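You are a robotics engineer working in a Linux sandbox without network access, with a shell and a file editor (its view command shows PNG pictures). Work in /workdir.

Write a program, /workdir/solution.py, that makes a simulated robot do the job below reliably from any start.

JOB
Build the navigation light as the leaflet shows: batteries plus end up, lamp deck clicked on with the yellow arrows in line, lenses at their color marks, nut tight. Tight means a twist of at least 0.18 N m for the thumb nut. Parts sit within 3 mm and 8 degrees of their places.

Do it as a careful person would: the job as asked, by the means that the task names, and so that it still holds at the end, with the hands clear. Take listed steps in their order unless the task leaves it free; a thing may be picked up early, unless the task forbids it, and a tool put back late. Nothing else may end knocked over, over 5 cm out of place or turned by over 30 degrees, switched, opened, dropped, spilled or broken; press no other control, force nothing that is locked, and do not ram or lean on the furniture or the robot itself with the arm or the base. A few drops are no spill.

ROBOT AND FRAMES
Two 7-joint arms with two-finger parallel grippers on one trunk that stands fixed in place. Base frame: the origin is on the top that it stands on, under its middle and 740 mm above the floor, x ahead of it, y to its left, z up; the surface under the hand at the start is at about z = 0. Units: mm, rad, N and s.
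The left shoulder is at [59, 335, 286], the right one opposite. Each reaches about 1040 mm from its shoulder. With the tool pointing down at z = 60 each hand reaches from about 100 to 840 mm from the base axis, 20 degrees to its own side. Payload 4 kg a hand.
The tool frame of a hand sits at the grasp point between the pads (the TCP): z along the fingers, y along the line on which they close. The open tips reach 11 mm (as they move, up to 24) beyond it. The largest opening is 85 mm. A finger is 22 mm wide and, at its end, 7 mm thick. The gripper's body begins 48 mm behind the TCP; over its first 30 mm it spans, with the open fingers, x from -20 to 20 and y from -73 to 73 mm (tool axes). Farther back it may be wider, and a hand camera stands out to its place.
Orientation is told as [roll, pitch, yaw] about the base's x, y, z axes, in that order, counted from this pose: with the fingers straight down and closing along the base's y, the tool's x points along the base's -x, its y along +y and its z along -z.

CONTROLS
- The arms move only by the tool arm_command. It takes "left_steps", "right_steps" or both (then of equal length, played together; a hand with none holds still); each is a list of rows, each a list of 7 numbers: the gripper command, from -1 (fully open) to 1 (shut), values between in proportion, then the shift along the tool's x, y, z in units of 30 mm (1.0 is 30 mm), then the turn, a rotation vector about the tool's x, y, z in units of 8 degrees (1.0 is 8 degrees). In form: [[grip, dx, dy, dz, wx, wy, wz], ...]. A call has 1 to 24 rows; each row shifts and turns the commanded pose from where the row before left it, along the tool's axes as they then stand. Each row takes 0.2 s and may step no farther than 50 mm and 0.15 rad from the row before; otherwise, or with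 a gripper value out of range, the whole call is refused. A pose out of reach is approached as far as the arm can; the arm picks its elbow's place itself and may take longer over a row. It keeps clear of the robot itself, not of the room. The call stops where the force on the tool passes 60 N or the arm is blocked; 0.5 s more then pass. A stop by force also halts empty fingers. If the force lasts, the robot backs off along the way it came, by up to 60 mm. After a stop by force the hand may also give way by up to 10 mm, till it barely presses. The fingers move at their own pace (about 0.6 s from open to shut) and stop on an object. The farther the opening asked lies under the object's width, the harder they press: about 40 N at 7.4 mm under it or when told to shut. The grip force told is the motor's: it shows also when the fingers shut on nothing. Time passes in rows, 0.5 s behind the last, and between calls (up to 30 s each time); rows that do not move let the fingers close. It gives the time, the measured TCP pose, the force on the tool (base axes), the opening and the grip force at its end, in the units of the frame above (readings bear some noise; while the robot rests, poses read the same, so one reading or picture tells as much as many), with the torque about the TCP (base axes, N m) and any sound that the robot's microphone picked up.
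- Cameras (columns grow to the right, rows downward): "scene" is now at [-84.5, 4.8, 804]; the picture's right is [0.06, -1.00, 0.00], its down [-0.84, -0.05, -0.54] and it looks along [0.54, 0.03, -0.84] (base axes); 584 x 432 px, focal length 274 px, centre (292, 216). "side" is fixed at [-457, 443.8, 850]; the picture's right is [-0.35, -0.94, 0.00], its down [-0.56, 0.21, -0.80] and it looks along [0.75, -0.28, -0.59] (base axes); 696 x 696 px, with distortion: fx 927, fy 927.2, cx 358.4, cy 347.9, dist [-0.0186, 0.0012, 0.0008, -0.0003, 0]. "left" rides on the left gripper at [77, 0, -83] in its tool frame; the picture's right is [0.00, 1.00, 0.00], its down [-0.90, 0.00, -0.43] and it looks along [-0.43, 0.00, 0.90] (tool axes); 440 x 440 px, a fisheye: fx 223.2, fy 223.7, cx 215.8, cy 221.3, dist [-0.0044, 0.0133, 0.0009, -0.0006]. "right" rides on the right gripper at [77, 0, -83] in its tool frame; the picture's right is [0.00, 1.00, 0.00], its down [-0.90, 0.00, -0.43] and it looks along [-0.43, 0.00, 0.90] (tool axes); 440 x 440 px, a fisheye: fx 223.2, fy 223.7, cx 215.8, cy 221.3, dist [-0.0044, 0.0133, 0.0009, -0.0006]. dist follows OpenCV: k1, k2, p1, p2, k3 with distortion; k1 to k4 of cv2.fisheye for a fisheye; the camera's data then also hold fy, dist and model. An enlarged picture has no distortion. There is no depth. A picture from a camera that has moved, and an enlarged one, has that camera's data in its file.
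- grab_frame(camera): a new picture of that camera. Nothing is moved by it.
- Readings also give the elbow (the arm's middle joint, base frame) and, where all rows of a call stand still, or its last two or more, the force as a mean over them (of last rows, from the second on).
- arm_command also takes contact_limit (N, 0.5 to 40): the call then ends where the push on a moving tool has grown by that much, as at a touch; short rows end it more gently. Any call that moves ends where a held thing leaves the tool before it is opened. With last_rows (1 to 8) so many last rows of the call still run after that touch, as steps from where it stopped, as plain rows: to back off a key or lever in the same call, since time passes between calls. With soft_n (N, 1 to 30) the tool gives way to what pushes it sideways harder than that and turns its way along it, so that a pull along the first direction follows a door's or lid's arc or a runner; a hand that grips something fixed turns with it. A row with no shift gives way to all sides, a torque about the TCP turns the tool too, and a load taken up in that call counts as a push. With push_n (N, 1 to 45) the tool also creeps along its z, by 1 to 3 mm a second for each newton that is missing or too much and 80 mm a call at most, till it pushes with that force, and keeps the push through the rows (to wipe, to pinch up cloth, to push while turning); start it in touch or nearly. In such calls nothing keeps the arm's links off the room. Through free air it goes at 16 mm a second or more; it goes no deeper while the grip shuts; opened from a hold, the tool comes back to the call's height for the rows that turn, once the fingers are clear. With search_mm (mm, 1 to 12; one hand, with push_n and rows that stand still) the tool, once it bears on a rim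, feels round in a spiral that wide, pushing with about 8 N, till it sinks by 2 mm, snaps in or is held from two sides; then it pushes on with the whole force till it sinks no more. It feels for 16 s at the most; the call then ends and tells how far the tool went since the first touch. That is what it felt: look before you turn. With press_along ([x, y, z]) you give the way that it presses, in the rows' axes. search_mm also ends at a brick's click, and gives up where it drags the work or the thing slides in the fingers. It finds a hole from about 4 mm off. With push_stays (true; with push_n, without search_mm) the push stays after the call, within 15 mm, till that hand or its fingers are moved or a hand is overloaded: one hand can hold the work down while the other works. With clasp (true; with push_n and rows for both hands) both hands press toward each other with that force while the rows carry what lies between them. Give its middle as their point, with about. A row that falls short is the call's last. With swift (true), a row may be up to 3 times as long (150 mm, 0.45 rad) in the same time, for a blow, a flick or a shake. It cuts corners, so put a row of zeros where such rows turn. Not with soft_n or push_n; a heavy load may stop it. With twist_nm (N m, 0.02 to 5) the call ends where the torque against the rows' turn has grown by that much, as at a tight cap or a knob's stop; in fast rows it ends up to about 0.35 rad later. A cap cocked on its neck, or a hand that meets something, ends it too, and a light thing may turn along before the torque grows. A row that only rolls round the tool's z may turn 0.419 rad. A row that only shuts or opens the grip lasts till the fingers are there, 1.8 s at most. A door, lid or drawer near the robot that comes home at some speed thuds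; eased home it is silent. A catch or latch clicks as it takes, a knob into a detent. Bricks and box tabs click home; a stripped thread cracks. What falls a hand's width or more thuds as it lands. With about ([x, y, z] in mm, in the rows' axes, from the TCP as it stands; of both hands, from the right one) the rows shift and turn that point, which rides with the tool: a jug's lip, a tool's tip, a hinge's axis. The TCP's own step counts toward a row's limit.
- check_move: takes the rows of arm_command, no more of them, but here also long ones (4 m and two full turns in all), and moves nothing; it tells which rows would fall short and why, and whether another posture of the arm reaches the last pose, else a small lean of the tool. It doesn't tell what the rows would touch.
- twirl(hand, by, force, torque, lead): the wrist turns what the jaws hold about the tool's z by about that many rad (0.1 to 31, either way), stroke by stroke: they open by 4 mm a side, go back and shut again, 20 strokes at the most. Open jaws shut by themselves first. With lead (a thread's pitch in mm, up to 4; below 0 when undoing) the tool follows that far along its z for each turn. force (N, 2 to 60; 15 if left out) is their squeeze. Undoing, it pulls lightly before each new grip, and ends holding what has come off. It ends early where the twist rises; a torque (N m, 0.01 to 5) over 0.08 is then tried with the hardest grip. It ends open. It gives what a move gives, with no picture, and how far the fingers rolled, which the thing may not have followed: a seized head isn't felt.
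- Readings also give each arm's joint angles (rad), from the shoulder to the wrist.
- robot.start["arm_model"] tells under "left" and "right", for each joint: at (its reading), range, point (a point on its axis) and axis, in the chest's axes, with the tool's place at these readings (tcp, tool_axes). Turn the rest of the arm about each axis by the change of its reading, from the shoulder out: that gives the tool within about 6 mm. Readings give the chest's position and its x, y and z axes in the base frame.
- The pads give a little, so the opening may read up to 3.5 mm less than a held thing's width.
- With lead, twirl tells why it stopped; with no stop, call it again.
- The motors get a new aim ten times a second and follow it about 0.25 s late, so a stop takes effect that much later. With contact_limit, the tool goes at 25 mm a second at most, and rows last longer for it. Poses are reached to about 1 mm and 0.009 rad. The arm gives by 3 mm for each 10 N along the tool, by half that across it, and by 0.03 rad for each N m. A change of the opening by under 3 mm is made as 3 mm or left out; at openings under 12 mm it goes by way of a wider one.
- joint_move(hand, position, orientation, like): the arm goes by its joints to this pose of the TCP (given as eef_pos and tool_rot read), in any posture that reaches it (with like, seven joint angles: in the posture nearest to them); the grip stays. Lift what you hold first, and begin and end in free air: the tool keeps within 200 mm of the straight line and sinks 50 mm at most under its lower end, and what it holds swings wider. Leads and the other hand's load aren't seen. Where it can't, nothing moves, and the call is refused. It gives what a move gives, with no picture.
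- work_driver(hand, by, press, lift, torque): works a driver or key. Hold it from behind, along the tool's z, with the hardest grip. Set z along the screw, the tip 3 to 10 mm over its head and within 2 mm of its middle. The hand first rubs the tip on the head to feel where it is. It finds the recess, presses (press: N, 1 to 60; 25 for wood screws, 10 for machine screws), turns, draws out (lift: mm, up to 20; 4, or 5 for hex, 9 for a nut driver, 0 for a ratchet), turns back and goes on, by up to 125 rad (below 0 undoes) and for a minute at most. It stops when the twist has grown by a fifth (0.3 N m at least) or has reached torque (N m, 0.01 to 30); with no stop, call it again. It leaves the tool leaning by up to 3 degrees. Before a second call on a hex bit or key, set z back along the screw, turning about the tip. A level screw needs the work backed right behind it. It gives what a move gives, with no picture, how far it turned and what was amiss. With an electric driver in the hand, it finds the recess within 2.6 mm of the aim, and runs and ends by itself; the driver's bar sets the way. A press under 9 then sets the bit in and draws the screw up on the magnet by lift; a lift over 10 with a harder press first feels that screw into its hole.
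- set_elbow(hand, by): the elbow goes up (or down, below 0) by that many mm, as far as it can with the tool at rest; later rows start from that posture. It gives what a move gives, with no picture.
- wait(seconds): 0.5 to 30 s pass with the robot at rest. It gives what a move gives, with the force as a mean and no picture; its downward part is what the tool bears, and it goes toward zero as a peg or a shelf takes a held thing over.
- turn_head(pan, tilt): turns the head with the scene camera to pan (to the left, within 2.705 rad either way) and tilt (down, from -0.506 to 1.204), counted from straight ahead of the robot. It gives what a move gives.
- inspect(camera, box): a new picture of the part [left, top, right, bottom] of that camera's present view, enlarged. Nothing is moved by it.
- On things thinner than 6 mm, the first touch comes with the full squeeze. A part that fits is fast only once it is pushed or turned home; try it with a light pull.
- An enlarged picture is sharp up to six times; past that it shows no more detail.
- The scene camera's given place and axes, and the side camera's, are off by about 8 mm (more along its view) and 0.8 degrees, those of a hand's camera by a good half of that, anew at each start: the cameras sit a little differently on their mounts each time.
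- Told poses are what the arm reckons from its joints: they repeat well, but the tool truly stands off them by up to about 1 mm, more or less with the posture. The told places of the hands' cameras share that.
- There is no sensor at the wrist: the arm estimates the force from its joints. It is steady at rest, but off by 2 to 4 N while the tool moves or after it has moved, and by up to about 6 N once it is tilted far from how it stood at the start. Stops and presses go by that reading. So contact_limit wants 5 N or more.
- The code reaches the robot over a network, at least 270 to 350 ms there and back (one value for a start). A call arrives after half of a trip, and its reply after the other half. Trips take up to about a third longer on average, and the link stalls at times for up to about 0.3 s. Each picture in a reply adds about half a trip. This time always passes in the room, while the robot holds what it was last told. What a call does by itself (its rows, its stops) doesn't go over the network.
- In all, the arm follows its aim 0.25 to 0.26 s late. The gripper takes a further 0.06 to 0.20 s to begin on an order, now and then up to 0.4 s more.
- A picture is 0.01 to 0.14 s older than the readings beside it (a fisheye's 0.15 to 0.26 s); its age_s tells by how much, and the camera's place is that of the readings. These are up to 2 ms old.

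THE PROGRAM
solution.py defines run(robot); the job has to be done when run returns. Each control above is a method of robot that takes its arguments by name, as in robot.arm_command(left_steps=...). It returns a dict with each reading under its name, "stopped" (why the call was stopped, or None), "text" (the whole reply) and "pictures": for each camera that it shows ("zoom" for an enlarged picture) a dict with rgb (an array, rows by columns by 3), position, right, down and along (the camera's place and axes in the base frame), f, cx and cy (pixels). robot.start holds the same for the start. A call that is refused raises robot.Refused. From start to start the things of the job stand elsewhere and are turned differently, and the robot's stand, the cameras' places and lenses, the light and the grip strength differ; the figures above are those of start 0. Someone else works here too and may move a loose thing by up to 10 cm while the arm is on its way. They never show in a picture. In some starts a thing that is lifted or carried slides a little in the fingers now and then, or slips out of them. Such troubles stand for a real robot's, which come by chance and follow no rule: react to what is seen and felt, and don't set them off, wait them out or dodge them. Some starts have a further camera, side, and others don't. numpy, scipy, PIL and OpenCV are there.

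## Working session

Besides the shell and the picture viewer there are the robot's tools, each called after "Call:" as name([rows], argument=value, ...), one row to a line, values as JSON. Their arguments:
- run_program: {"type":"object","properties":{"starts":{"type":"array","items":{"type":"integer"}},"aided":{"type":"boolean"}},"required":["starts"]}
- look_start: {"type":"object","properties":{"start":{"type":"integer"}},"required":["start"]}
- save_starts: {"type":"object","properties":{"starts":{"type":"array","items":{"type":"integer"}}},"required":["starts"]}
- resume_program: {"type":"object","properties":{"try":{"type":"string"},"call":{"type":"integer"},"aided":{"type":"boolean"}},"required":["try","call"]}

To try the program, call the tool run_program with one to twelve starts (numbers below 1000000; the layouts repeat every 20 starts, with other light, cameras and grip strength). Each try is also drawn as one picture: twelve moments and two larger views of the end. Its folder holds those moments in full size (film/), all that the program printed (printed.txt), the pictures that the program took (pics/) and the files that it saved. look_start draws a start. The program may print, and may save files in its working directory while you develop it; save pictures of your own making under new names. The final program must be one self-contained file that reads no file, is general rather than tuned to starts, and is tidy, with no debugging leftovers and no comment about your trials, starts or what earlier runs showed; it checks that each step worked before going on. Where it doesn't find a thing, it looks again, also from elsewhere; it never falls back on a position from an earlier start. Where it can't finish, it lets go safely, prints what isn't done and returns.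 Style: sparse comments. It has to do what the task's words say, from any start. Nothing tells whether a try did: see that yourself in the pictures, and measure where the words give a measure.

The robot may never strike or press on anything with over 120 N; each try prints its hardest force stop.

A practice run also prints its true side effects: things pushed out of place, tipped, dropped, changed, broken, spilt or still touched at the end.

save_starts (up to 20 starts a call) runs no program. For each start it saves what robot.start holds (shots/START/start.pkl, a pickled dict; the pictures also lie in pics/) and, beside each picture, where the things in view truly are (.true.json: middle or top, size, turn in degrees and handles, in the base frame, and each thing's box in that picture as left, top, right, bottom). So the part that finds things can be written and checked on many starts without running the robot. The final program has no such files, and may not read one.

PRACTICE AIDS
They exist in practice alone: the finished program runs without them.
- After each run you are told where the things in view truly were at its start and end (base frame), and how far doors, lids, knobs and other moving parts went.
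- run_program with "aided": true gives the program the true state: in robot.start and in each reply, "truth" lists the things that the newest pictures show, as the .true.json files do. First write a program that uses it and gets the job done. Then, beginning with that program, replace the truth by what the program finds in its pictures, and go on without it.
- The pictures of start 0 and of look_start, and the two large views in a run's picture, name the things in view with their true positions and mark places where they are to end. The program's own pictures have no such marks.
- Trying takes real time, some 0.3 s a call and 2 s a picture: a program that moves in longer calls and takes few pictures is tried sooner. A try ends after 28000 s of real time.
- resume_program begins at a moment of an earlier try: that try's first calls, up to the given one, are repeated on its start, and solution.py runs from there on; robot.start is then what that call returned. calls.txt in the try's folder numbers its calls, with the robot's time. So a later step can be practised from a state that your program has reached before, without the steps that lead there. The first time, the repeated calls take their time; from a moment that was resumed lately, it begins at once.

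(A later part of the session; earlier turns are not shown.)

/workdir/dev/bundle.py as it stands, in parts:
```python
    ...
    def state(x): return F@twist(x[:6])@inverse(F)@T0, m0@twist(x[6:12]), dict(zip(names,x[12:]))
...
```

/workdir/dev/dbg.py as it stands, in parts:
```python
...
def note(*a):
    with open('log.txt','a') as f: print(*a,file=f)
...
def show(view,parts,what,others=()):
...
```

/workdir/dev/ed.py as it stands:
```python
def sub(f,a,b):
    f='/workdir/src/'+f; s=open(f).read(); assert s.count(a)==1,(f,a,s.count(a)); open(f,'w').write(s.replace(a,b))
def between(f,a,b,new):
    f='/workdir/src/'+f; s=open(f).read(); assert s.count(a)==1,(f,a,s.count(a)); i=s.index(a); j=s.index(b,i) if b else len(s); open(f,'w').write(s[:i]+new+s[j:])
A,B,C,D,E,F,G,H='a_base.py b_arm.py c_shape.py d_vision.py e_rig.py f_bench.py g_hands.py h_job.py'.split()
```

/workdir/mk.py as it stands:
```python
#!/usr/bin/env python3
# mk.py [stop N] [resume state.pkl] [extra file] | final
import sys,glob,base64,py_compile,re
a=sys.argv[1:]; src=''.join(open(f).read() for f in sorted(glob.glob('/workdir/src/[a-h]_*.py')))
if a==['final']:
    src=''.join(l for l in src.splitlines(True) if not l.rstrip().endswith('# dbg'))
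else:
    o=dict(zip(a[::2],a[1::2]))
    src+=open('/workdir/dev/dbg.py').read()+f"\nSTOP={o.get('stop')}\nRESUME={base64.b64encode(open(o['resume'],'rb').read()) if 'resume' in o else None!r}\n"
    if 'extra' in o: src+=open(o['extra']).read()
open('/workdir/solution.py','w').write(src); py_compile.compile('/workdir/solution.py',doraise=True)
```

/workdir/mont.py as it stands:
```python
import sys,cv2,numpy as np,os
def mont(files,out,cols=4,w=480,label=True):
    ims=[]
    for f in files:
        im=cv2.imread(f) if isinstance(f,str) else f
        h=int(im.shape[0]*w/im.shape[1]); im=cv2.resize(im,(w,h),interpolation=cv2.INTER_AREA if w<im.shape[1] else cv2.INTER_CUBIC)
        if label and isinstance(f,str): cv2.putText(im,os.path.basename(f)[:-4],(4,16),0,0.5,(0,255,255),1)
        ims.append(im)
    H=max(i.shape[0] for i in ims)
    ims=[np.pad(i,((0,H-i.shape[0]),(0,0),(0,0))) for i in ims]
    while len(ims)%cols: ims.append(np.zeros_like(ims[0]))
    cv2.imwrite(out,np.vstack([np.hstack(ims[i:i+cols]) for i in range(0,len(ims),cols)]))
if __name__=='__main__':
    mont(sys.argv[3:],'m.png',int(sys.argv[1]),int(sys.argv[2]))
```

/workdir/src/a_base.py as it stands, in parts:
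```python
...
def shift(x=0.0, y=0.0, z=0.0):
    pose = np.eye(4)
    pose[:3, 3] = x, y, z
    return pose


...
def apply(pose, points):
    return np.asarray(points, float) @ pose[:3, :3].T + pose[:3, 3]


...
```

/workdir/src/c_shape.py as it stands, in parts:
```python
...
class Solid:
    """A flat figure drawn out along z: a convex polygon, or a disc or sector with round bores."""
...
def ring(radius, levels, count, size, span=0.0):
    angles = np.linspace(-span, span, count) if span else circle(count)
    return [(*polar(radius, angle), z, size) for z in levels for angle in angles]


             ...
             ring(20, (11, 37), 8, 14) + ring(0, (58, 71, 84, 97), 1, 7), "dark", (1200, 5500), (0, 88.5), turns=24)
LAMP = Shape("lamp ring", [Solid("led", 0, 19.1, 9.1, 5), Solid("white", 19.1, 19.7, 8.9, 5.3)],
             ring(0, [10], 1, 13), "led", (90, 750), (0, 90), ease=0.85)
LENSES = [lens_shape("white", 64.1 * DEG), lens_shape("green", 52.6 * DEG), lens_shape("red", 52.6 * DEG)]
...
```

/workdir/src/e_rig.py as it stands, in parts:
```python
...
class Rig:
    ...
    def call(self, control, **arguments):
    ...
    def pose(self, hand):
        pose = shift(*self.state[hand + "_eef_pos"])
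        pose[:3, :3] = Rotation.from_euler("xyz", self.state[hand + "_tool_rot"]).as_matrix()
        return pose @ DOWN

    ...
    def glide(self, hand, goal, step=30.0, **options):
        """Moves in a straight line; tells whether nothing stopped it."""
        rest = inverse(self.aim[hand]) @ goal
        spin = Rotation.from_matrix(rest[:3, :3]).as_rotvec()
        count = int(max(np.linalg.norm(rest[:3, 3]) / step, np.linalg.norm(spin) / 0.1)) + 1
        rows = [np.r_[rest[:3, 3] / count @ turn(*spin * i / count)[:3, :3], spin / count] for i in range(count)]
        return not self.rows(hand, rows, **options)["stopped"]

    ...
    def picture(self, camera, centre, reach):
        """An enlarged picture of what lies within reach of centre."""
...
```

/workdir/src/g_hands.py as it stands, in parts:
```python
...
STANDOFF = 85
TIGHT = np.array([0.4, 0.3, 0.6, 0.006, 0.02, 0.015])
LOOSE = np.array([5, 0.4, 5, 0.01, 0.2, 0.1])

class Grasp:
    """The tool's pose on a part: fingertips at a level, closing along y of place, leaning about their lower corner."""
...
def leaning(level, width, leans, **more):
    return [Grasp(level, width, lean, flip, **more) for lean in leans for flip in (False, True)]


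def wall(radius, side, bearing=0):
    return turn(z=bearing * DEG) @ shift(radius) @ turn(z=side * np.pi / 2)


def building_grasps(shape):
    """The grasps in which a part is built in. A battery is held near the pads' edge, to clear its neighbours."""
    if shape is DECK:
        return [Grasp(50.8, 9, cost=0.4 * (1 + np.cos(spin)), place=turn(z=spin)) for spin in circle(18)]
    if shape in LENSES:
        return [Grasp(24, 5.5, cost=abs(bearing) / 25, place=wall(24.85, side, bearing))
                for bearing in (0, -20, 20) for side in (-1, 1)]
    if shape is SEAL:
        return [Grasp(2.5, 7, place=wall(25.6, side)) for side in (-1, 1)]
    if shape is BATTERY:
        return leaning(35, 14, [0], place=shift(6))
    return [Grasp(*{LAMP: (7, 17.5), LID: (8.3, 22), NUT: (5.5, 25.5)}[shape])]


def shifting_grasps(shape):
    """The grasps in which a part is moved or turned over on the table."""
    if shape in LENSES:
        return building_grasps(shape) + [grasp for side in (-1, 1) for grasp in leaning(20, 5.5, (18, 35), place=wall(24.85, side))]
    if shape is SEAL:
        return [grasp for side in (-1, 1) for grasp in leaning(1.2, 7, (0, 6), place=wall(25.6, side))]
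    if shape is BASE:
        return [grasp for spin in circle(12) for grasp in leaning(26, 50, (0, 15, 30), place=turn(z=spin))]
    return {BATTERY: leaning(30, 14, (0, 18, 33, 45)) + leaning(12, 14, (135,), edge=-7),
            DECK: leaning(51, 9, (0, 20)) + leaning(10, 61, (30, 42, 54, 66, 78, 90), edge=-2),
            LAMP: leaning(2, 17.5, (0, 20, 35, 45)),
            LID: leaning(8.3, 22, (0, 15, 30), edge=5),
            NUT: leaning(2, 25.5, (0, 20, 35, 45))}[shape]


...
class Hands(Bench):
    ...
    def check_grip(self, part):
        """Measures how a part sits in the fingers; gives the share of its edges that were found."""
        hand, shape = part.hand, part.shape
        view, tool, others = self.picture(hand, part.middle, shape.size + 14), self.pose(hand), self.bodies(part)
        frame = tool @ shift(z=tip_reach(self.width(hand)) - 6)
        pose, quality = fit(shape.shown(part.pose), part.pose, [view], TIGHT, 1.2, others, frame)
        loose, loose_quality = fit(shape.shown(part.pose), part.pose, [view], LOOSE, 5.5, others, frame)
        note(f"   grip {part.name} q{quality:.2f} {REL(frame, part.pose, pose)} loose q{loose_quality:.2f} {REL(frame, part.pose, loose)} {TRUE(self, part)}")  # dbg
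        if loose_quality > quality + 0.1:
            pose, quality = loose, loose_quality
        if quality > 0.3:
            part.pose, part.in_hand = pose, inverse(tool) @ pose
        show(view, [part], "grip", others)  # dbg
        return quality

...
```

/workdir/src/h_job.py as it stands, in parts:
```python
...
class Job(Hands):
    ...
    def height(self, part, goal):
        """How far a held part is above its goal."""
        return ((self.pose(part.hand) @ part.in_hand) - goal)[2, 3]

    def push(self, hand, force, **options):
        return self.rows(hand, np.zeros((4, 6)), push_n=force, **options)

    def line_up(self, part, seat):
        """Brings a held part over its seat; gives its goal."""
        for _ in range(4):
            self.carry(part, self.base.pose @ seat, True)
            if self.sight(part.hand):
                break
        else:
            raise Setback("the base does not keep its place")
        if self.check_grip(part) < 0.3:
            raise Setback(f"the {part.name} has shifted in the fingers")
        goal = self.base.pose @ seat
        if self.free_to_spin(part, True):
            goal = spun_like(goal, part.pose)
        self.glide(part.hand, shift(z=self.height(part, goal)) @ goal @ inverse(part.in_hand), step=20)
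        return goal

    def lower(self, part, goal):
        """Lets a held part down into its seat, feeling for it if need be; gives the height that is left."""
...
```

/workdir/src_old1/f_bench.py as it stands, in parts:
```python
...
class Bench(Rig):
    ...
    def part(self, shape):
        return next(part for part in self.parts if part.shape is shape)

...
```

View /workdir/m.png

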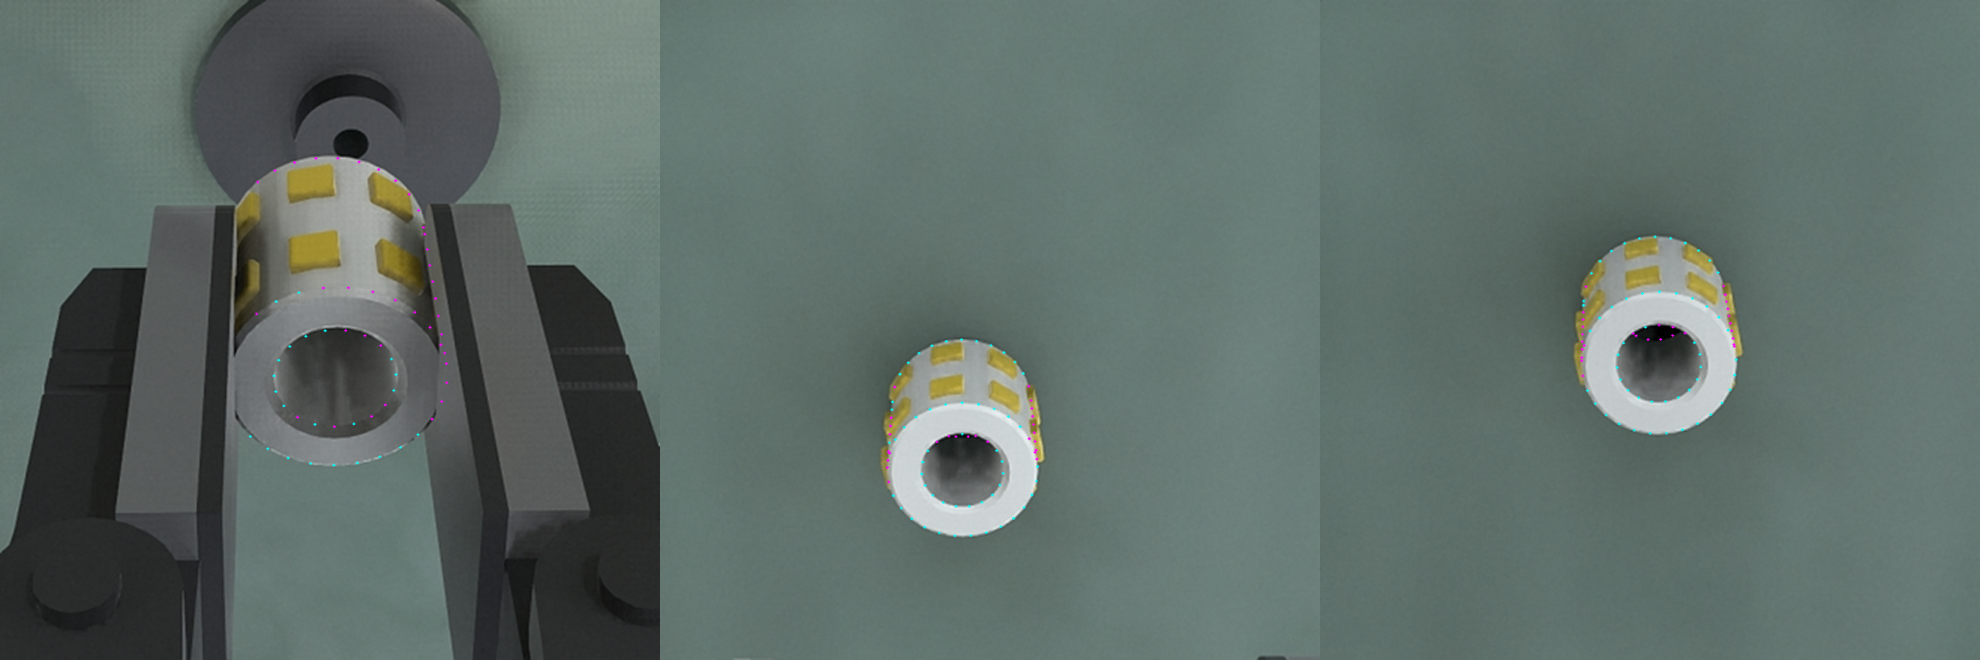

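```bash
cd /workdir/dev && python - <<'X'
from ed import *
sub(C,'''[Solid("led", 0, 19.1, 9.1, 5), Solid("white", 19.1, 19.7, 8.9, 5.3)],
             ring(0, [10], 1, 13), "led", (90, 750), (0, 90), ease=0.85)''','''[Solid("led", 0.5, 19.7, 9, 4.9)], ring(0, [10], 1, 13), "led", (90, 750), (0, 90), ease=0.85)''')
sub(G,'TIGHT = np.array([0.4, 0.3, 0.6, 0.006, 0.02, 0.015])\nLOOSE = np.array([5, 0.4, 5, 0.01, 0.2, 0.1])','TIGHT = np.array([2, 2, 0.4, 0.006, 0.012, 0.015])\nLOOSE = np.array([5, 2, 5, 0.01, 0.2, 0.1])')
sub(G,'TIGHT, 1.2, others','TIGHT, 2.7, others')
sub(G,'loose_quality > quality + 0.1:','loose_quality > quality + 0.15:')
sub(G,'if quality > 0.3:','if quality > 0.2:')
sub(H,'self.check_grip(part) < 0.3','self.check_grip(part) < 0.2')
sub(G,'Grasp(2.5, 7, place=wall(25.6, side))','Grasp(2.5, 7, place=wall(27.1, side))')
sub(G,'leaning(1.2, 7, (0, 6), place=wall(25.6, side))','leaning(1.2, 7, (0, 6), place=wall(27.1, side))')
X
cd .. && ./mk.py resume runs/022_start27/state_260.pkl
```

```text
(no output)
```

Call:
resume_program(try="022_start27", call=260, aided=true)

```text
start 27: the program ran to its end; ended at 776 s after 147 calls; force stops 0; side effects: nl knob is still touched; picture: runs/023_start27/film.png
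truly, at the start (base frame, mm): light base middle [317.0, 42.0, 22.0], turned 87.0 degrees; battery middle [364.0, 434.0, 25.0], turned -17.0 degrees; battery middle [434.0, 20.0, 25.0], turned 26.0 degrees; battery middle [483.0, 344.0, 25.0], turned 12.0 degrees; battery middle [194.0, 89.0, 25.0], turned 107.0 degrees; seal ring middle [222.0, 216.0, 4.0], turned -58.0 degrees; lamp ring middle [276.0, -334.0, 10.0], turned 146.0 degrees; lens segment middle [221.0, 29.0, 18.0], turned 52.0 degrees; lens segment middle [455.0, 134.0, 18.0], turned 59.0 degrees; lens segment middle [93.0, 110.0, 18.0], turned 160.0 degrees; lid middle [297.0, -88.0, 8.0], turned 33.0 degrees; lamp deck middle [147.0, -67.0, 32.0], turned -45.0 degrees; thumb nut middle [374.0, -196.0, 8.0], turned -86.0 degrees; cell block middle [370.0, 218.0, 9.0], turned -90.0 degrees; navigation light leaflet middle [601.0, 26.0, 133.0], turned -90.0 degrees
truly, at the end (base frame, mm): light base middle [316.0, 43.0, 22.0], turned 87.0 degrees; battery middle [325.0, 33.0, 43.0], turned -149.0 degrees; battery middle [306.0, 34.0, 43.0], turned 49.0 degrees; battery middle [307.0, 54.0, 43.0], turned -153.0 degrees; battery middle [326.0, 53.0, 43.0], turned 69.0 degrees; seal ring middle [317.0, 44.0, 28.0], turned -58.0 degrees; lamp ring middle [316.0, 43.0, 90.0], turned -138.0 degrees; lens segment middle [304.0, 26.0, 92.0], turned -126.0 degrees; lens segment middle [306.0, 61.0, 92.0], turned 120.0 degrees; lens segment middle [336.0, 41.0, 92.0], turned -4.0 degrees; lid middle [316.0, 43.0, 116.0], turned 68.0 degrees; lamp deck middle [316.0, 43.0, 84.0], turned 87.0 degrees; thumb nut middle [316.0, 43.0, 132.0], turned 100.0 degrees; cell block middle [370.0, 218.0, 9.0],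 turned -90.0 degrees; navigation light leaflet middle [601.0, 26.0, 133.0], turned -90.0 degrees
```

```bash
cd /workdir && cut -c1-260 runs/023_start27/log.txt | grep -v '^  #' ; tail -28 runs/023_start27/log.txt | cut -c1-500
```

```text
STATE 260 6
pick lamp ring left True cost 0.61 tool (289.1 -338.2 31.0|y180.0 t0.0) goal (315.7 44.0 81.6|y177.7 t0.0)
   measure lamp ring 0.76 (275.0 -333.1 -0.0|y-0.0 t0.0) was (289.1 -338.2 -0.0|y-0.0 t0.0) TRUE d[13.2 -4.2  0.1] y146.0 t0
pick lamp ring left True cost 0.30 tool (275.0 -333.1 31.0|y180.0 t0.0) goal (315.7 44.0 81.6|y177.7 t0.0)
   measure lamp ring 0.73 (274.9 -333.1 -0.0|y180.0 t0.0) was (275.0 -333.1 -0.0|y180.0 t0.0) TRUE d[-1.1  0.9  0.1] y146.0 t0
   measure base 0.93 (315.5 43.7 -0.0|y176.8 t0.0) was (315.7 44.0 -0.0|y177.7 t0.0) TRUE d[-0.3  1.  46.2] y87.0 t0
   grip lamp ring q0.41 [1.7 -1.3 0.1|-0.0 -0.0 0.0] loose q0.47 [-0.1 -1.2 2.0|-0.0 -2.5 0.1] TRUE d[ 0.5 -0.7  0.8] y-137.0 t0
   lamp ring height -0.9 off [-0.29 -0.5 ]
   lamp ring height -1.5 off [ 0.04 -0.78]
   measure base 0.91 (315.2 43.9 -0.0|y176.7 t0.0) was (315.5 43.7 -0.0|y176.8 t0.0) TRUE d[-0.5  0.7 46.2] y87.0 t0
   confirm lamp ring q0.52 (-0.5 -0.1 0.3|y0.0 t0.2) TRUE d[-1.2  2.1  2. ] y-137.0 t0
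STATE 281 7
pick white lens right True cost 1.66 tool (96.7 114.1 48.0|y-109.1 t0.0) goal (315.2 43.9 74.9|y-3.3 t0.0)
   measure white lens 0.85 (110.8 104.0 0.0|y160.3 t0.0) was (120.2 106.0 0.0|y160.9 t0.0) TRUE d[ 8.9  2.3 -0.1] y160.0 t0
   measure base 0.95 (316.5 43.1 -0.0|y177.6 t0.0) was (315.2 43.9 -0.0|y176.7 t0.0) TRUE d[-0.8  0.9 46.2] y87.0 t0
   grip white lens q0.89 [1.2 -0.3 0.1|0.0 -0.0 -0.3] loose q0.91 [0.8 -0.1 0.9|0.1 0.2 -0.4] TRUE d[0.1 0.7 0.7] y-2.0 t0
   white lens height -0.5 off [-0.12 -0.36]
   white lens height -0.6 off [-0.12 -0.09]
   measure base 0.88 (316.2 43.5 -0.0|y179.0 t0.0) was (316.5 43.1 -0.0|y177.6 t0.0) TRUE d[ 0.5  0.1 46.2] y87.0 t0
   confirm white lens q0.73 (0.1 -0.2 -0.1|y-0.8 t0.2) TRUE d[0.6 0.6 0.8] y-2.0 t0
STATE 302 8
pick green lens right True cost 0.83 tool (473.7 141.0 48.0|y148.6 t0.0) goal (316.2 43.5 74.9|y122.7 t0.0)
   measure green lens 1.00 (443.9 116.0 0.0|y59.4 t0.0) was (460.7 119.8 0.0|y58.6 t0.0) TRUE d[16.9  4.1 -0.1] y59.0 t0
pick green lens right True cost 0.19 tool (456.5 137.4 48.0|y149.4 t0.0) goal (316.2 43.5 74.9|y122.7 t0.0)
   measure green lens 1.00 (444.2 116.0 -0.0|y59.3 t0.0) was (443.9 116.0 0.0|y59.4 t0.0) TRUE d[-0.2  0.5 -0.1] y59.0 t0
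   measure base 0.94 (316.1 43.8 -0.0|y177.8 t0.0) was (316.2 43.5 -0.0|y179.0 t0.0) TRUE d[ 0.2  0.5 46.2] y87.0 t0
   grip green lens q0.88 [0.5 0.1 0.0|0.0 -0.1 -0.1] loose q0.87 [0.3 0.2 0.4|0.1 -0.1 -0.4] TRUE d[-0.5  0.2  0.6] y123.0 t0
   green lens height -0.5 off [0.79 0.16]
   green lens height -0.8 off [0.83 0.46]
   measure base 0.88 (316.2 43.4 -0.0|y178.1 t0.0) was (316.1 43.8 -0.0|y177.8 t0.0) TRUE d[ 0.1  0.8 46.2] y87.0 t0
   confirm green lens q0.64 (-0.7 -0.1 -0.7|y-0.3 t0.1) TRUE d[-0.6  0.2  0.2] y121.0 t0
STATE 327 9
pick red lens right True cost 1.04 tool (234.4 33.5 48.0|y-38.6 t0.0) goal (316.2 43.4 74.9|y-125.6 t0.0)
   measure red lens 0.87 (207.4 12.9 0.0|y52.1 t0.0) was (218.9 14.1 0.0|y51.4 t0.0) TRUE d[11.3  1.9 -0.1] y52.0 t0
   measure base 0.79 (316.2 43.3 -0.0|y177.6 t0.0) was (316.2 43.4 -0.0|y178.1 t0.0) TRUE d[ 0.2  0.4 46.2] y87.0 t0
   grip red lens q0.61 [0.4 -0.7 -0.0|0.0 0.1 -0.2] loose q0.96 [0.4 0.3 0.3|0.1 0.6 -3.2] TRUE d[-0.2  0.7 -0.8] y-123.0 t0
   red lens height -0.9 off [ 0.27 -0.39]
   red lens height -1.0 off [ 0.33 -0.12]
   measure base 0.73 (316.0 43.7 -0.0|y178.1 t0.0) was (316.2 43.3 -0.0|y177.6 t0.0) TRUE d[ 0.2  0.3 46.2] y87.0 t0
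   confirm red lens q0.72 (0.0 0.5 -1.5|y-2.5 t0.3) TRUE d[-0.7  0.5 -0.6] y-127.0 t0
STATE 348 10
pick lid right True cost 0.10 tool (310.3 -88.3 32.3|y140.0 t0.0) goal (316.0 43.7 106.0|y178.1 t0.0)
   measure lid 0.97 (297.6 -87.5 -0.0|y0.0 t0.0) was (310.3 -88.3 0.0|y-0.0 t0.0) TRUE d[13.3 -0.3  0.2] y33.0 t0
   measure base 0.69 (316.1 43.6 -0.0|y178.0 t0.0) was (316.0 43.7 -0.0|y178.1 t0.0) TRUE d[ 0.   0.7 46.2] y87.0 t0
   grip lid q0.86 [-0.5 0.5 -0.2|0.0 -0.1 0.0] loose q0.86 [-0.4 0.5 -0.6|0.0 -0.1 0.0] TRUE d[ 0.2  0.7 -0.4] y71.0 t0
   lid height 2.4 off [-0.04 -0.07]
   lid height 2.3 off [0.06 0.03]
   measure base 0.91 (315.8 43.4 -0.0|y178.0 t0.0) was (316.1 43.6 -0.0|y178.0 t0.0) TRUE d[ 0.1  0.6 46.2] y87.0 t0
   confirm lid q0.86 (-0.3 -0.2 1.5|y0.0 t0.2) TRUE d[-0.8  0.7 -0.3] y71.0 t0
STATE 369 11
pick thumb nut right True cost 0.14 tool (389.9 -197.9 29.5|y160.0 t0.0) goal (315.8 43.4 122.0|y178.0 t0.0)
   measure thumb nut 0.93 (374.8 -195.5 0.0|y-0.0 t0.0) was (389.9 -197.9 -0.0|y-0.0 t0.0) TRUE d[15.9 -1.9 -0.5] y-86.0 t0
pick thumb nut right True cost 0.13 tool (374.8 -195.5 29.5|y160.0 t0.0) goal (315.8 43.4 122.0|y178.0 t0.0)
   measure thumb nut 0.93 (375.0 -195.9 -0.0|y160.0 t0.0) was (374.8 -195.5 0.0|y160.0 t0.0) TRUE d[ 0.7  0.5 -0.5] y-86.0 t0
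SETBACK the thumb nut slipped out of the hand
pick thumb nut right True cost 0.09 tool (345.9 -91.2 29.5|y180.0 t0.0) goal (315.8 43.4 122.0|y178.0 t0.0)
   measure thumb nut 0.00 (345.4 -91.7 0.0|y0.0 t0.0) was (345.9 -91.2 0.0|y0.0 t0.0) TRUE d[-6.1 80.8 -0.5] y67.0 t180
search thumb nut [345.95 -91.18   7.5 ]
   seen thumb nut 0.86 (353.4 -170.3 -0.0|y-0.0 t0.0) was None
pick thumb nut right True cost 0.16 tool (353.4 -170.3 29.5|y160.0 t0.0) goal (315.8 43.4 122.0|y178.0 t0.0)
   measure thumb nut 0.83 (354.8 -172.4 -0.0|y0.0 t0.0) was (353.4 -170.3 -0.0|y-0.0 t0.0) TRUE d[ 1.4  1.7 -0.5] y67.0 t180
   measure base 0.98 (316.2 43.1 -0.0|y178.0 t0.0) was (315.8 43.4 -0.0|y178.0 t0.0) TRUE d[-0.2  0.4 46.2] y87.0 t0
   grip thumb nut q0.54 [1.1 1.8 0.1|-0.0 0.0 -0.0] loose q0.84 [-2.6 1.4 4.8|0.0 -0.9 -0.0] TRUE d[0.8 2.3 0.8] y125.0 t180
   thumb nut height -1.2 off [-0.3 -0.5]
   nut [([316.0, 43.0, 22.0], 87.0), ([316.0, 43.0, 116.0], 70.0), ([317.0, 43.0, 132.0], -68.0)]
   nut [([316.0, 43.0, 22.0], 87.0), ([316.0, 43.0, 116.0], 68.0), ([316.0, 43.0, 132.0], 100.0)]
   nut [([316.0, 43.0, 22.0], 87.0), ([316.0, 43.0, 116.0], 68.0), ([316.0, 43.0, 132.0], 100.0)]
   nut [([316.0, 43.0, 22.0], 87.0), ([316.0, 43.0, 116.0], 68.0), ([316.0, 43.0, 132.0], 100.0)]
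   measure base 0.93 (316.1 43.3 -0.0|y174.5 t0.0) was (316.2 43.1 -0.0|y178.0 t0.0) TRUE d[ 0.2  0.1 46.2] y87.0 t0
   confirm thumb nut q0.73 (-0.0 -0.2 -0.9|y-0.0 t0.5) TRUE d[ 0.2  0.5 -3.4] y100.0 t180
STATE 407 12
   seen thumb nut 0.86 (353.4 -170.3 -0.0|y-0.0 t0.0) was None
pick thumb nut right True cost 0.16 tool (353.4 -170.3 29.5|y160.0 t0.0) goal (315.8 43.4 122.0|y178.0 t0.0)
  #384 [653.6] joint r  p[353.5, -171.0, 114.5] r[0.002, -0.004, 2.791] F[-0.1, -0.4, 2.4] Tz-0.02 w43.2/0.0  
  #385 [654.6] arm_c r  p[353.4, -170.3, 114.5] r[0.002, -0.002, 2.793] F[-0.3, 0.5, 1.5] Tz-0.05 w43.2/0.2  
   measure thumb nut 0.83 (354.8 -172.4 -0.0|y0.0 t0.0) was (353.4 -170.3 -0.0|y-0.0 t0.0) TRUE d[ 1.4  1.7 -0.5] y67.0 t180
  #387 [656.7] arm_c r  p[355.3, -171.7, 61.1] r[0.002, 0.004, 2.793] F[0.2, 1.8, -0.4] Tz-0.08 w43.2/0.1  
  #388 [658.9] arm_c r {'contact_limit': 9} p[354.8, -172.2, 28.9] r[0.002, 0.004, 2.793] F[-1.2, 1.8, 2.7] Tz-0.02 w43.2/0.1  
  #389 [660.4] arm_c r  p[354.9, -172.2, 29.1] r[0.0, 0.005, 2.793] F[-1.2, 1.8, 2.8] Tz-0.02 w25.9/51.5  
  #390 [662.0] arm_c r  p[354.5, -172.3, 102.2] r[0.0, 0.005, 2.793] F[0.6, 1.7, -1.2] Tz-0.24 w25.9/51.3  
  #391 [664.5] joint r  p[268.8, 7.3, 187.4] r[0.0, 0.01, -2.477] F[0.4, -0.3, 0.9] Tz-0.08 w25.9/52.0  
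   measure base 0.98 (316.2 43.1 -0.0|y178.0 t0.0) was (315.8 43.4 -0.0|y178.0 t0.0) TRUE d[-0.2  0.4 46.2] y87.0 t0
   grip thumb nut q0.54 [1.1 1.8 0.1|-0.0 0.0 -0.0] loose q0.84 [-2.6 1.4 4.8|0.0 -0.9 -0.0] TRUE d[0.8 2.3 0.8] y125.0 t180
  #394 [668.1] arm_c r  p[317.3, 44.9, 186.5] r[0.0, 0.019, -2.479] F[-0.4, 0.6, 1.7] Tz-0.09 w25.9/51.7  
  #395 [669.2] arm_c r  p[316.7, 45.3, 179.4] r[0.0, 0.021, -2.479] F[-0.4, 1.4, 1.3] Tz-0.08 w25.9/52.0  
  #396 [670.5] arm_c r  p[317.2, 45.3, 173.0] r[0.0, 0.019, -2.479] F[-1.2, -0.3, 1.7] Tz0.16 w25.9/51.4  
  #397 [672.1] arm_c r {'contact_limit': 7} p[316.9, 45.1, 154.7] r[0.0, 0.019, -2.479] F[-0.2, -0.1, 3.2] Tz0.0 w25.9/51.8  
   thumb nut height -1.2 off [-0.3 -0.5]
  #398 [735.5] twirl r {'by': 25, 'lead': 1.0, 'force': 15} p[315.8, 43.1, 155.7] r[-0.007, -0.014, 0.485] F[-1.7, 0.6, 1.8] Tz-0.03 w38.5/0.1  fingers rolled: 15.882 | strokes: 6
   nut [([316.0, 43.0, 22.0], 87.0), ([316.0, 43.0, 116.0], 70.0), ([317.0, 43.0, 132.0], -68.0)]
  #400 [767.5] twirl r {'by': 25, 'lead': 1.0, 'force': 15} p[316.0, 43.8, 163.5] r[0.01, 0.014, -2.651] F[1.1, 1.7, 2.1] Tz-0.1 w0.0/39.0 STOP:the grip shut on nothing fingers rolled: 3.142 | strokes: 2 | stopped: the grip shut on nothing
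   nut [([316.0, 43.0, 22.0], 87.0), ([316.0, 43.0, 116.0], 68.0), ([316.0, 43.0, 132.0], 100.0)]
  #402 [770.4] twirl r {'by': 25, 'lead': 1.0, 'force': 15} p[316.3, 44.1, 163.5] r[0.01, 0.014, -2.651] F[1.1, 2.1, 1.5] Tz-0.09 w0.0/38.6 STOP:the jaws are shut, and hold nothing fingers rolled: 0.0 | strokes: 0 | stopped: the jaws are shut, and hold nothing
   nut [([316.0, 43.0, 22.0], 87.0), ([316.0, 43.0, 116.0], 68.0), ([316.0, 43.0, 132.0], 100.0)]
  #404 [773.2] twirl r {'by': 25, 'lead': 1.0, 'force': 15} p[316.3, 44.1, 163.5] r[0.01, 0.014, -2.651] F[1.3, 2.2, 1.5] Tz-0.1 w0.0/39.1 STOP:the jaws are shut, and hold nothing fingers rolled: 0.0 | strokes: 0 | stopped: the jaws are shut, and hold nothing
   nut [([316.0, 43.0, 22.0], 87.0), ([316.0, 43.0, 116.0], 68.0), ([316.0, 43.0, 132.0], 100.0)]
   measure base 0.93 (316.1 43.3 -0.0|y174.5 t0.0) was (316.2 43.1 -0.0|y178.0 t0.0) TRUE d[ 0.2  0.1 46.2] y87.0 t0
   confirm thumb nut q0.73 (-0.0 -0.2 -0.9|y-0.0 t0.5) TRUE d[ 0.2  0.5 -3.4] y100.0 t180
STATE 407 12
```

View /workdir/runs/023_start27/film.png

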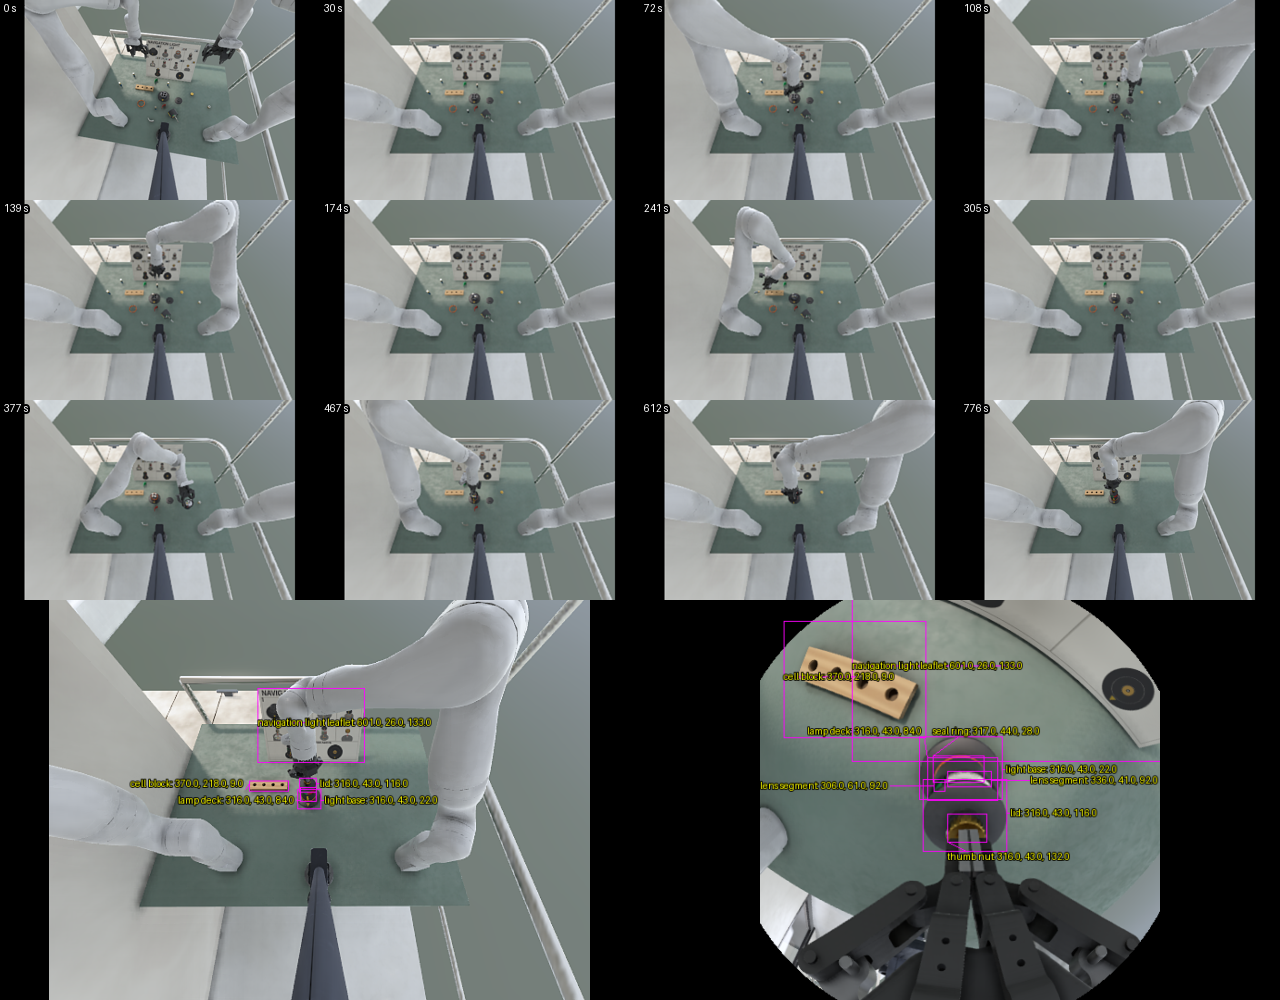

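```bash
cd /workdir && ls runs/023_start27/o* | tr '\n' ' '; python mont.py 4 450 $(ls runs/023_start27/o*confirm.jpg | head -5) $(ls runs/023_start27/o3[7-9]*.jpg | tail -9 | grep -v stock | head -7); grep -A12 'STATE 369' runs/023_start27/log.txt | cut -c1-250;  grep -B4 'SETBACK' runs/023_start27/log.txt | cut -c1-450
```

```text
runs/023_start27/o263_left_measure.jpg runs/023_start27/o265_left_measure.jpg runs/023_start27/o271_left_measure.jpg runs/023_start27/o272_left_grip.jpg runs/023_start27/o280_left_measure.jpg runs/023_start27/o281_left_confirm.jpg runs/023_start27/o286_right_measure.jpg runs/023_start27/o292_right_measure.jpg runs/023_start27/o293_right_grip.jpg runs/023_start27/o301_right_measure.jpg runs/023_start27/o302_right_confirm.jpg runs/023_start27/o305_right_measure.jpg runs/023_start27/o307_right_measure.jpg runs/023_start27/o313_right_measure.jpg runs/023_start27/o314_right_grip.jpg runs/023_start27/o326_right_measure.jpg runs/023_start27/o327_right_confirm.jpg runs/023_start27/o330_right_measure.jpg runs/023_start27/o336_right_measure.jpg runs/023_start27/o337_right_grip.jpg runs/023_start27/o347_right_measure.jpg runs/023_start27/o348_right_confirm.jpg runs/023_start27/o351_right_measure.jpg runs/023_start27/o357_right_measure.jpg runs/023_start27/o358_right_grip.jpg runs/023_start27/o368_right_measure.jpg runs/023_start27/o369_right_confirm.jpg runs/023_start27/o372_right_measure.jpg runs/023_start27/o374_right_measure.jpg runs/023_start27/o381_right_measure.jpg runs/023_start27/o383_right_stock.jpg runs/023_start27/o386_right_measure.jpg runs/023_start27/o392_right_measure.jpg runs/023_start27/o393_right_grip.jpg runs/023_start27/o399_right_nut.jpg runs/023_start27/o401_right_nut.jpg runs/023_start27/o403_right_nut.jpg runs/023_start27/o405_right_nut.jpg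 runs/023_start27/o406_right_measure.jpg runs/023_start27/o407_right_confirm.jpg STATE 369 11
pick thumb nut right True cost 0.14 tool (389.9 -197.9 29.5|y160.0 t0.0) goal (315.8 43.4 122.0|y178.0 t0.0)
  #370 [632.8] joint r  p[390.2, -197.6, 114.5] r[-0.002, -0.003, 2.794] F[-0.5, 3.8, 1.6] Tz-0.05 w34.9/0.0  
  #371 [634.4] arm_c r  p[389.9, -197.5, 114.5] r[0.0, -0.001, 2.794] F[-0.6, 3.7, 1.8] Tz-0.06 w43.9/0.1  
   measure thumb nut 0.93 (374.8 -195.5 0.0|y-0.0 t0.0) was (389.9 -197.9 -0.0|y-0.0 t0.0) TRUE d[15.9 -1.9 -0.5] y-86.0 t0
pick thumb nut right True cost 0.13 tool (374.8 -195.5 29.5|y160.0 t0.0) goal (315.8 43.4 122.0|y178.0 t0.0)
  #373 [636.3] arm_c r  p[374.1, -195.9, 114.2] r[0.0, -0.001, 2.794] F[1.3, 1.4, 1.8] Tz-0.05 w43.9/0.0  
   measure thumb nut 0.93 (375.0 -195.9 -0.0|y160.0 t0.0) was (374.8 -195.5 0.0|y160.0 t0.0) TRUE d[ 0.7  0.5 -0.5] y-86.0 t0
  #375 [638.3] arm_c r  p[374.2, -196.7, 60.7] r[0.0, 0.0, 2.794] F[0.1, -0.1, 1.5] Tz0.09 w43.9/0.1  
  #376 [640.5] arm_c r {'contact_limit': 9} p[376.3, -195.4, 28.8] r[0.0, 0.004, 2.794] F[1.4, 1.7, 1.4] Tz-0.03 w43.9/0.1  
  #377 [642.3] arm_c r  p[376.2, -195.5, 28.9] r[-0.002, 0.004, 2.794] F[1.6, 1.6, 1.3] Tz-0.03 w25.6/51.9  
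  #378 [644.1] arm_c r  p[375.9, -195.4, 101.3] r[-0.002, 0.004, 2.794] F[1.7, 1.2, 0.8] Tz-0.04 w25.6/51.6  
  #379 [646.0] joint r  p[346.9, -91.0, 139.4] r[0.0, 0.009, -3.005] F[-0.3, 0.9, 1.6] Tz-0.06 w0.0/39.4 STOP:stopped (right hand): the held thing left the tool; the commanded pose is now the measured one heard: thud | stopped (right hand): the held 
  #376 [640.5] arm_c r {'contact_limit': 9} p[376.3, -195.4, 28.8] r[0.0, 0.004, 2.794] F[1.4, 1.7, 1.4] Tz-0.03 w43.9/0.1  
  #377 [642.3] arm_c r  p[376.2, -195.5, 28.9] r[-0.002, 0.004, 2.794] F[1.6, 1.6, 1.3] Tz-0.03 w25.6/51.9  
  #378 [644.1] arm_c r  p[375.9, -195.4, 101.3] r[-0.002, 0.004, 2.794] F[1.7, 1.2, 0.8] Tz-0.04 w25.6/51.6  
  #379 [646.0] joint r  p[346.9, -91.0, 139.4] r[0.0, 0.009, -3.005] F[-0.3, 0.9, 1.6] Tz-0.06 w0.0/39.4 STOP:stopped (right hand): the held thing left the tool; the commanded pose is now the measured one heard: thud | stopped (right hand): the held thing left the tool; the commanded pose is now the measured one
SETBACK the thumb nut slipped out of the hand
```

View /workdir/m.png

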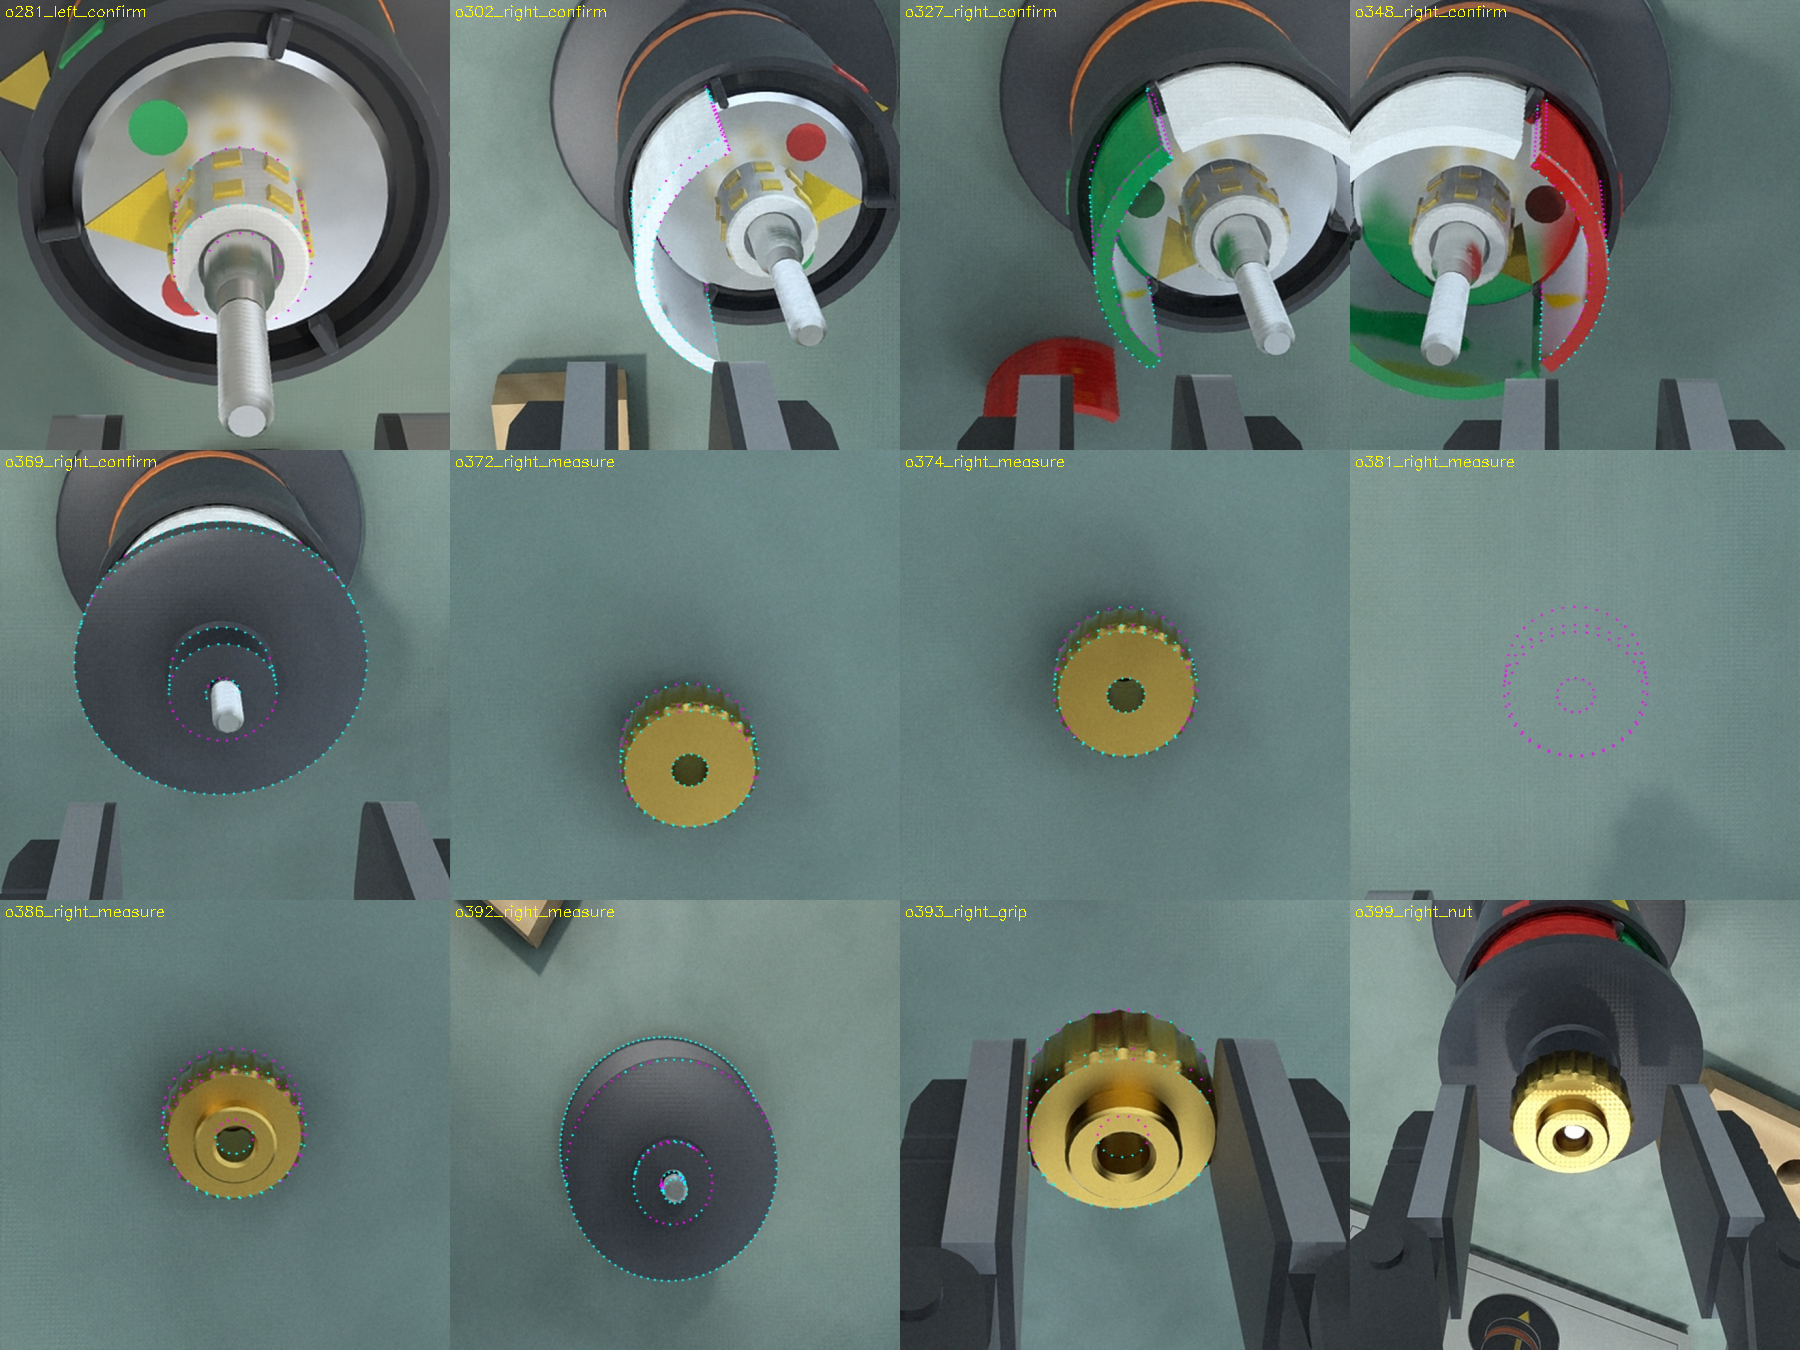

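```bash
cd /workdir && cat > dev/e1.py <<'X'

def _tr(self): return [(t['name'][:9],t['centre'], t['yaw'],t['tilt']) for t in self.state.get('truth', []) if 'nut' in t['name'] or 'base' in t['name'] or 'lid' in t['name']]
def screw_nut(self, part, goal):
    hand = part.hand
    self.lower(part, goal)
    self.push(hand, 4); note('   height',self.height(part,goal))
    show(self.picture(hand, apply(goal, (0, 0, 5)), 45), [], "nut"); note("   nut", _tr(self))
    part.hand = None
    for _ in range(7):
        reply = self.call("twirl", hand=hand, by=15, lead=1.0, force=15, torque=0.25)
        note(reply['text'][-700:] if _==0 else '')
        self.aim[hand] = self.pose(hand)
        show(self.picture(hand, apply(goal, (0, 0, 5)), 45), [], "nut"); note("   nut", _tr(self))
        if "twist" in reply["text"] or reply['stopped']:
            break
    self.glide(hand, shift(z=50)@self.pose(hand))
Job.screw_nut=screw_nut
X
./mk.py resume runs/023_start27/state_369.pkl extra dev/e1.py; tail -3 runs/023_start27/calls.txt; head -3 runs/023_start27/calls.txt; grep -n '' runs/023_start27/calls.txt | sed -n '105,112p;365,372p'
```

```text
405 773.6 s inspect
406 774.1 s inspect
407 775.6 s inspect
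1 1.5 s arm_command
2 2.8 s arm_command
3 6.1 s joint_move
105:105 160.4 s arm_command
106:106 161.7 s arm_command
107:107 163.9 s arm_command
108:108 165.6 s arm_command
109:109 167.2 s arm_command
110:110 169.1 s arm_command
111:111 169.4 s inspect
112:112 170.1 s inspect
365:365 624.7 s arm_command
366:366 626.3 s arm_command
367:367 628.2 s arm_command
368:368 628.5 s inspect
369:369 629.9 s inspect
370:370 632.8 s joint_move
371:371 634.4 s arm_command
372:372 634.8 s inspect
```

Call:
resume_program(try="023_start27", call=369, aided=true)

```text
start 27: the program ran to its end; ended at 871 s after 33 calls; force stops 0; side effects: none; picture: runs/024_start27/film.png
truly, at the start (base frame, mm): light base middle [317.0, 42.0, 22.0], turned 87.0 degrees; battery middle [364.0, 434.0, 25.0], turned -17.0 degrees; battery middle [434.0, 20.0, 25.0], turned 26.0 degrees; battery middle [483.0, 344.0, 25.0], turned 12.0 degrees; battery middle [194.0, 89.0, 25.0], turned 107.0 degrees; seal ring middle [222.0, 216.0, 4.0], turned -58.0 degrees; lamp ring middle [276.0, -334.0, 10.0], turned 146.0 degrees; lens segment middle [221.0, 29.0, 18.0], turned 52.0 degrees; lens segment middle [455.0, 134.0, 18.0], turned 59.0 degrees; lens segment middle [93.0, 110.0, 18.0], turned 160.0 degrees; lid middle [297.0, -88.0, 8.0], turned 33.0 degrees; lamp deck middle [147.0, -67.0, 32.0], turned -45.0 degrees; thumb nut middle [374.0, -196.0, 8.0], turned -86.0 degrees; cell block middle [370.0, 218.0, 9.0], turned -90.0 degrees; navigation light leaflet middle [601.0, 26.0, 133.0], turned -90.0 degrees
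truly, at the end (base frame, mm): light base middle [316.0, 44.0, 22.0], turned 32.0 degrees; seal ring middle [316.0, 44.0, 28.0], turned -113.0 degrees; lamp ring middle [316.0, 44.0, 90.0], turned 168.0 degrees; lens segment middle [294.0, 45.0, 92.0], turned 178.0 degrees; lens segment middle [324.0, 63.0, 92.0], turned 66.0 degrees; lens segment middle [326.0, 28.0, 92.0], turned -58.0 degrees; lid middle [316.0, 44.0, 116.0], turned 15.0 degrees; lamp deck middle [316.0, 44.0, 84.0], turned 33.0 degrees; thumb nut middle [316.0, 44.0, 131.0], turned -142.0 degrees; cell block middle [370.0, 218.0, 9.0], turned -90.0 degrees; navigation light leaflet middle [601.0, 26.0, 133.0], turned -90.0 degrees
```

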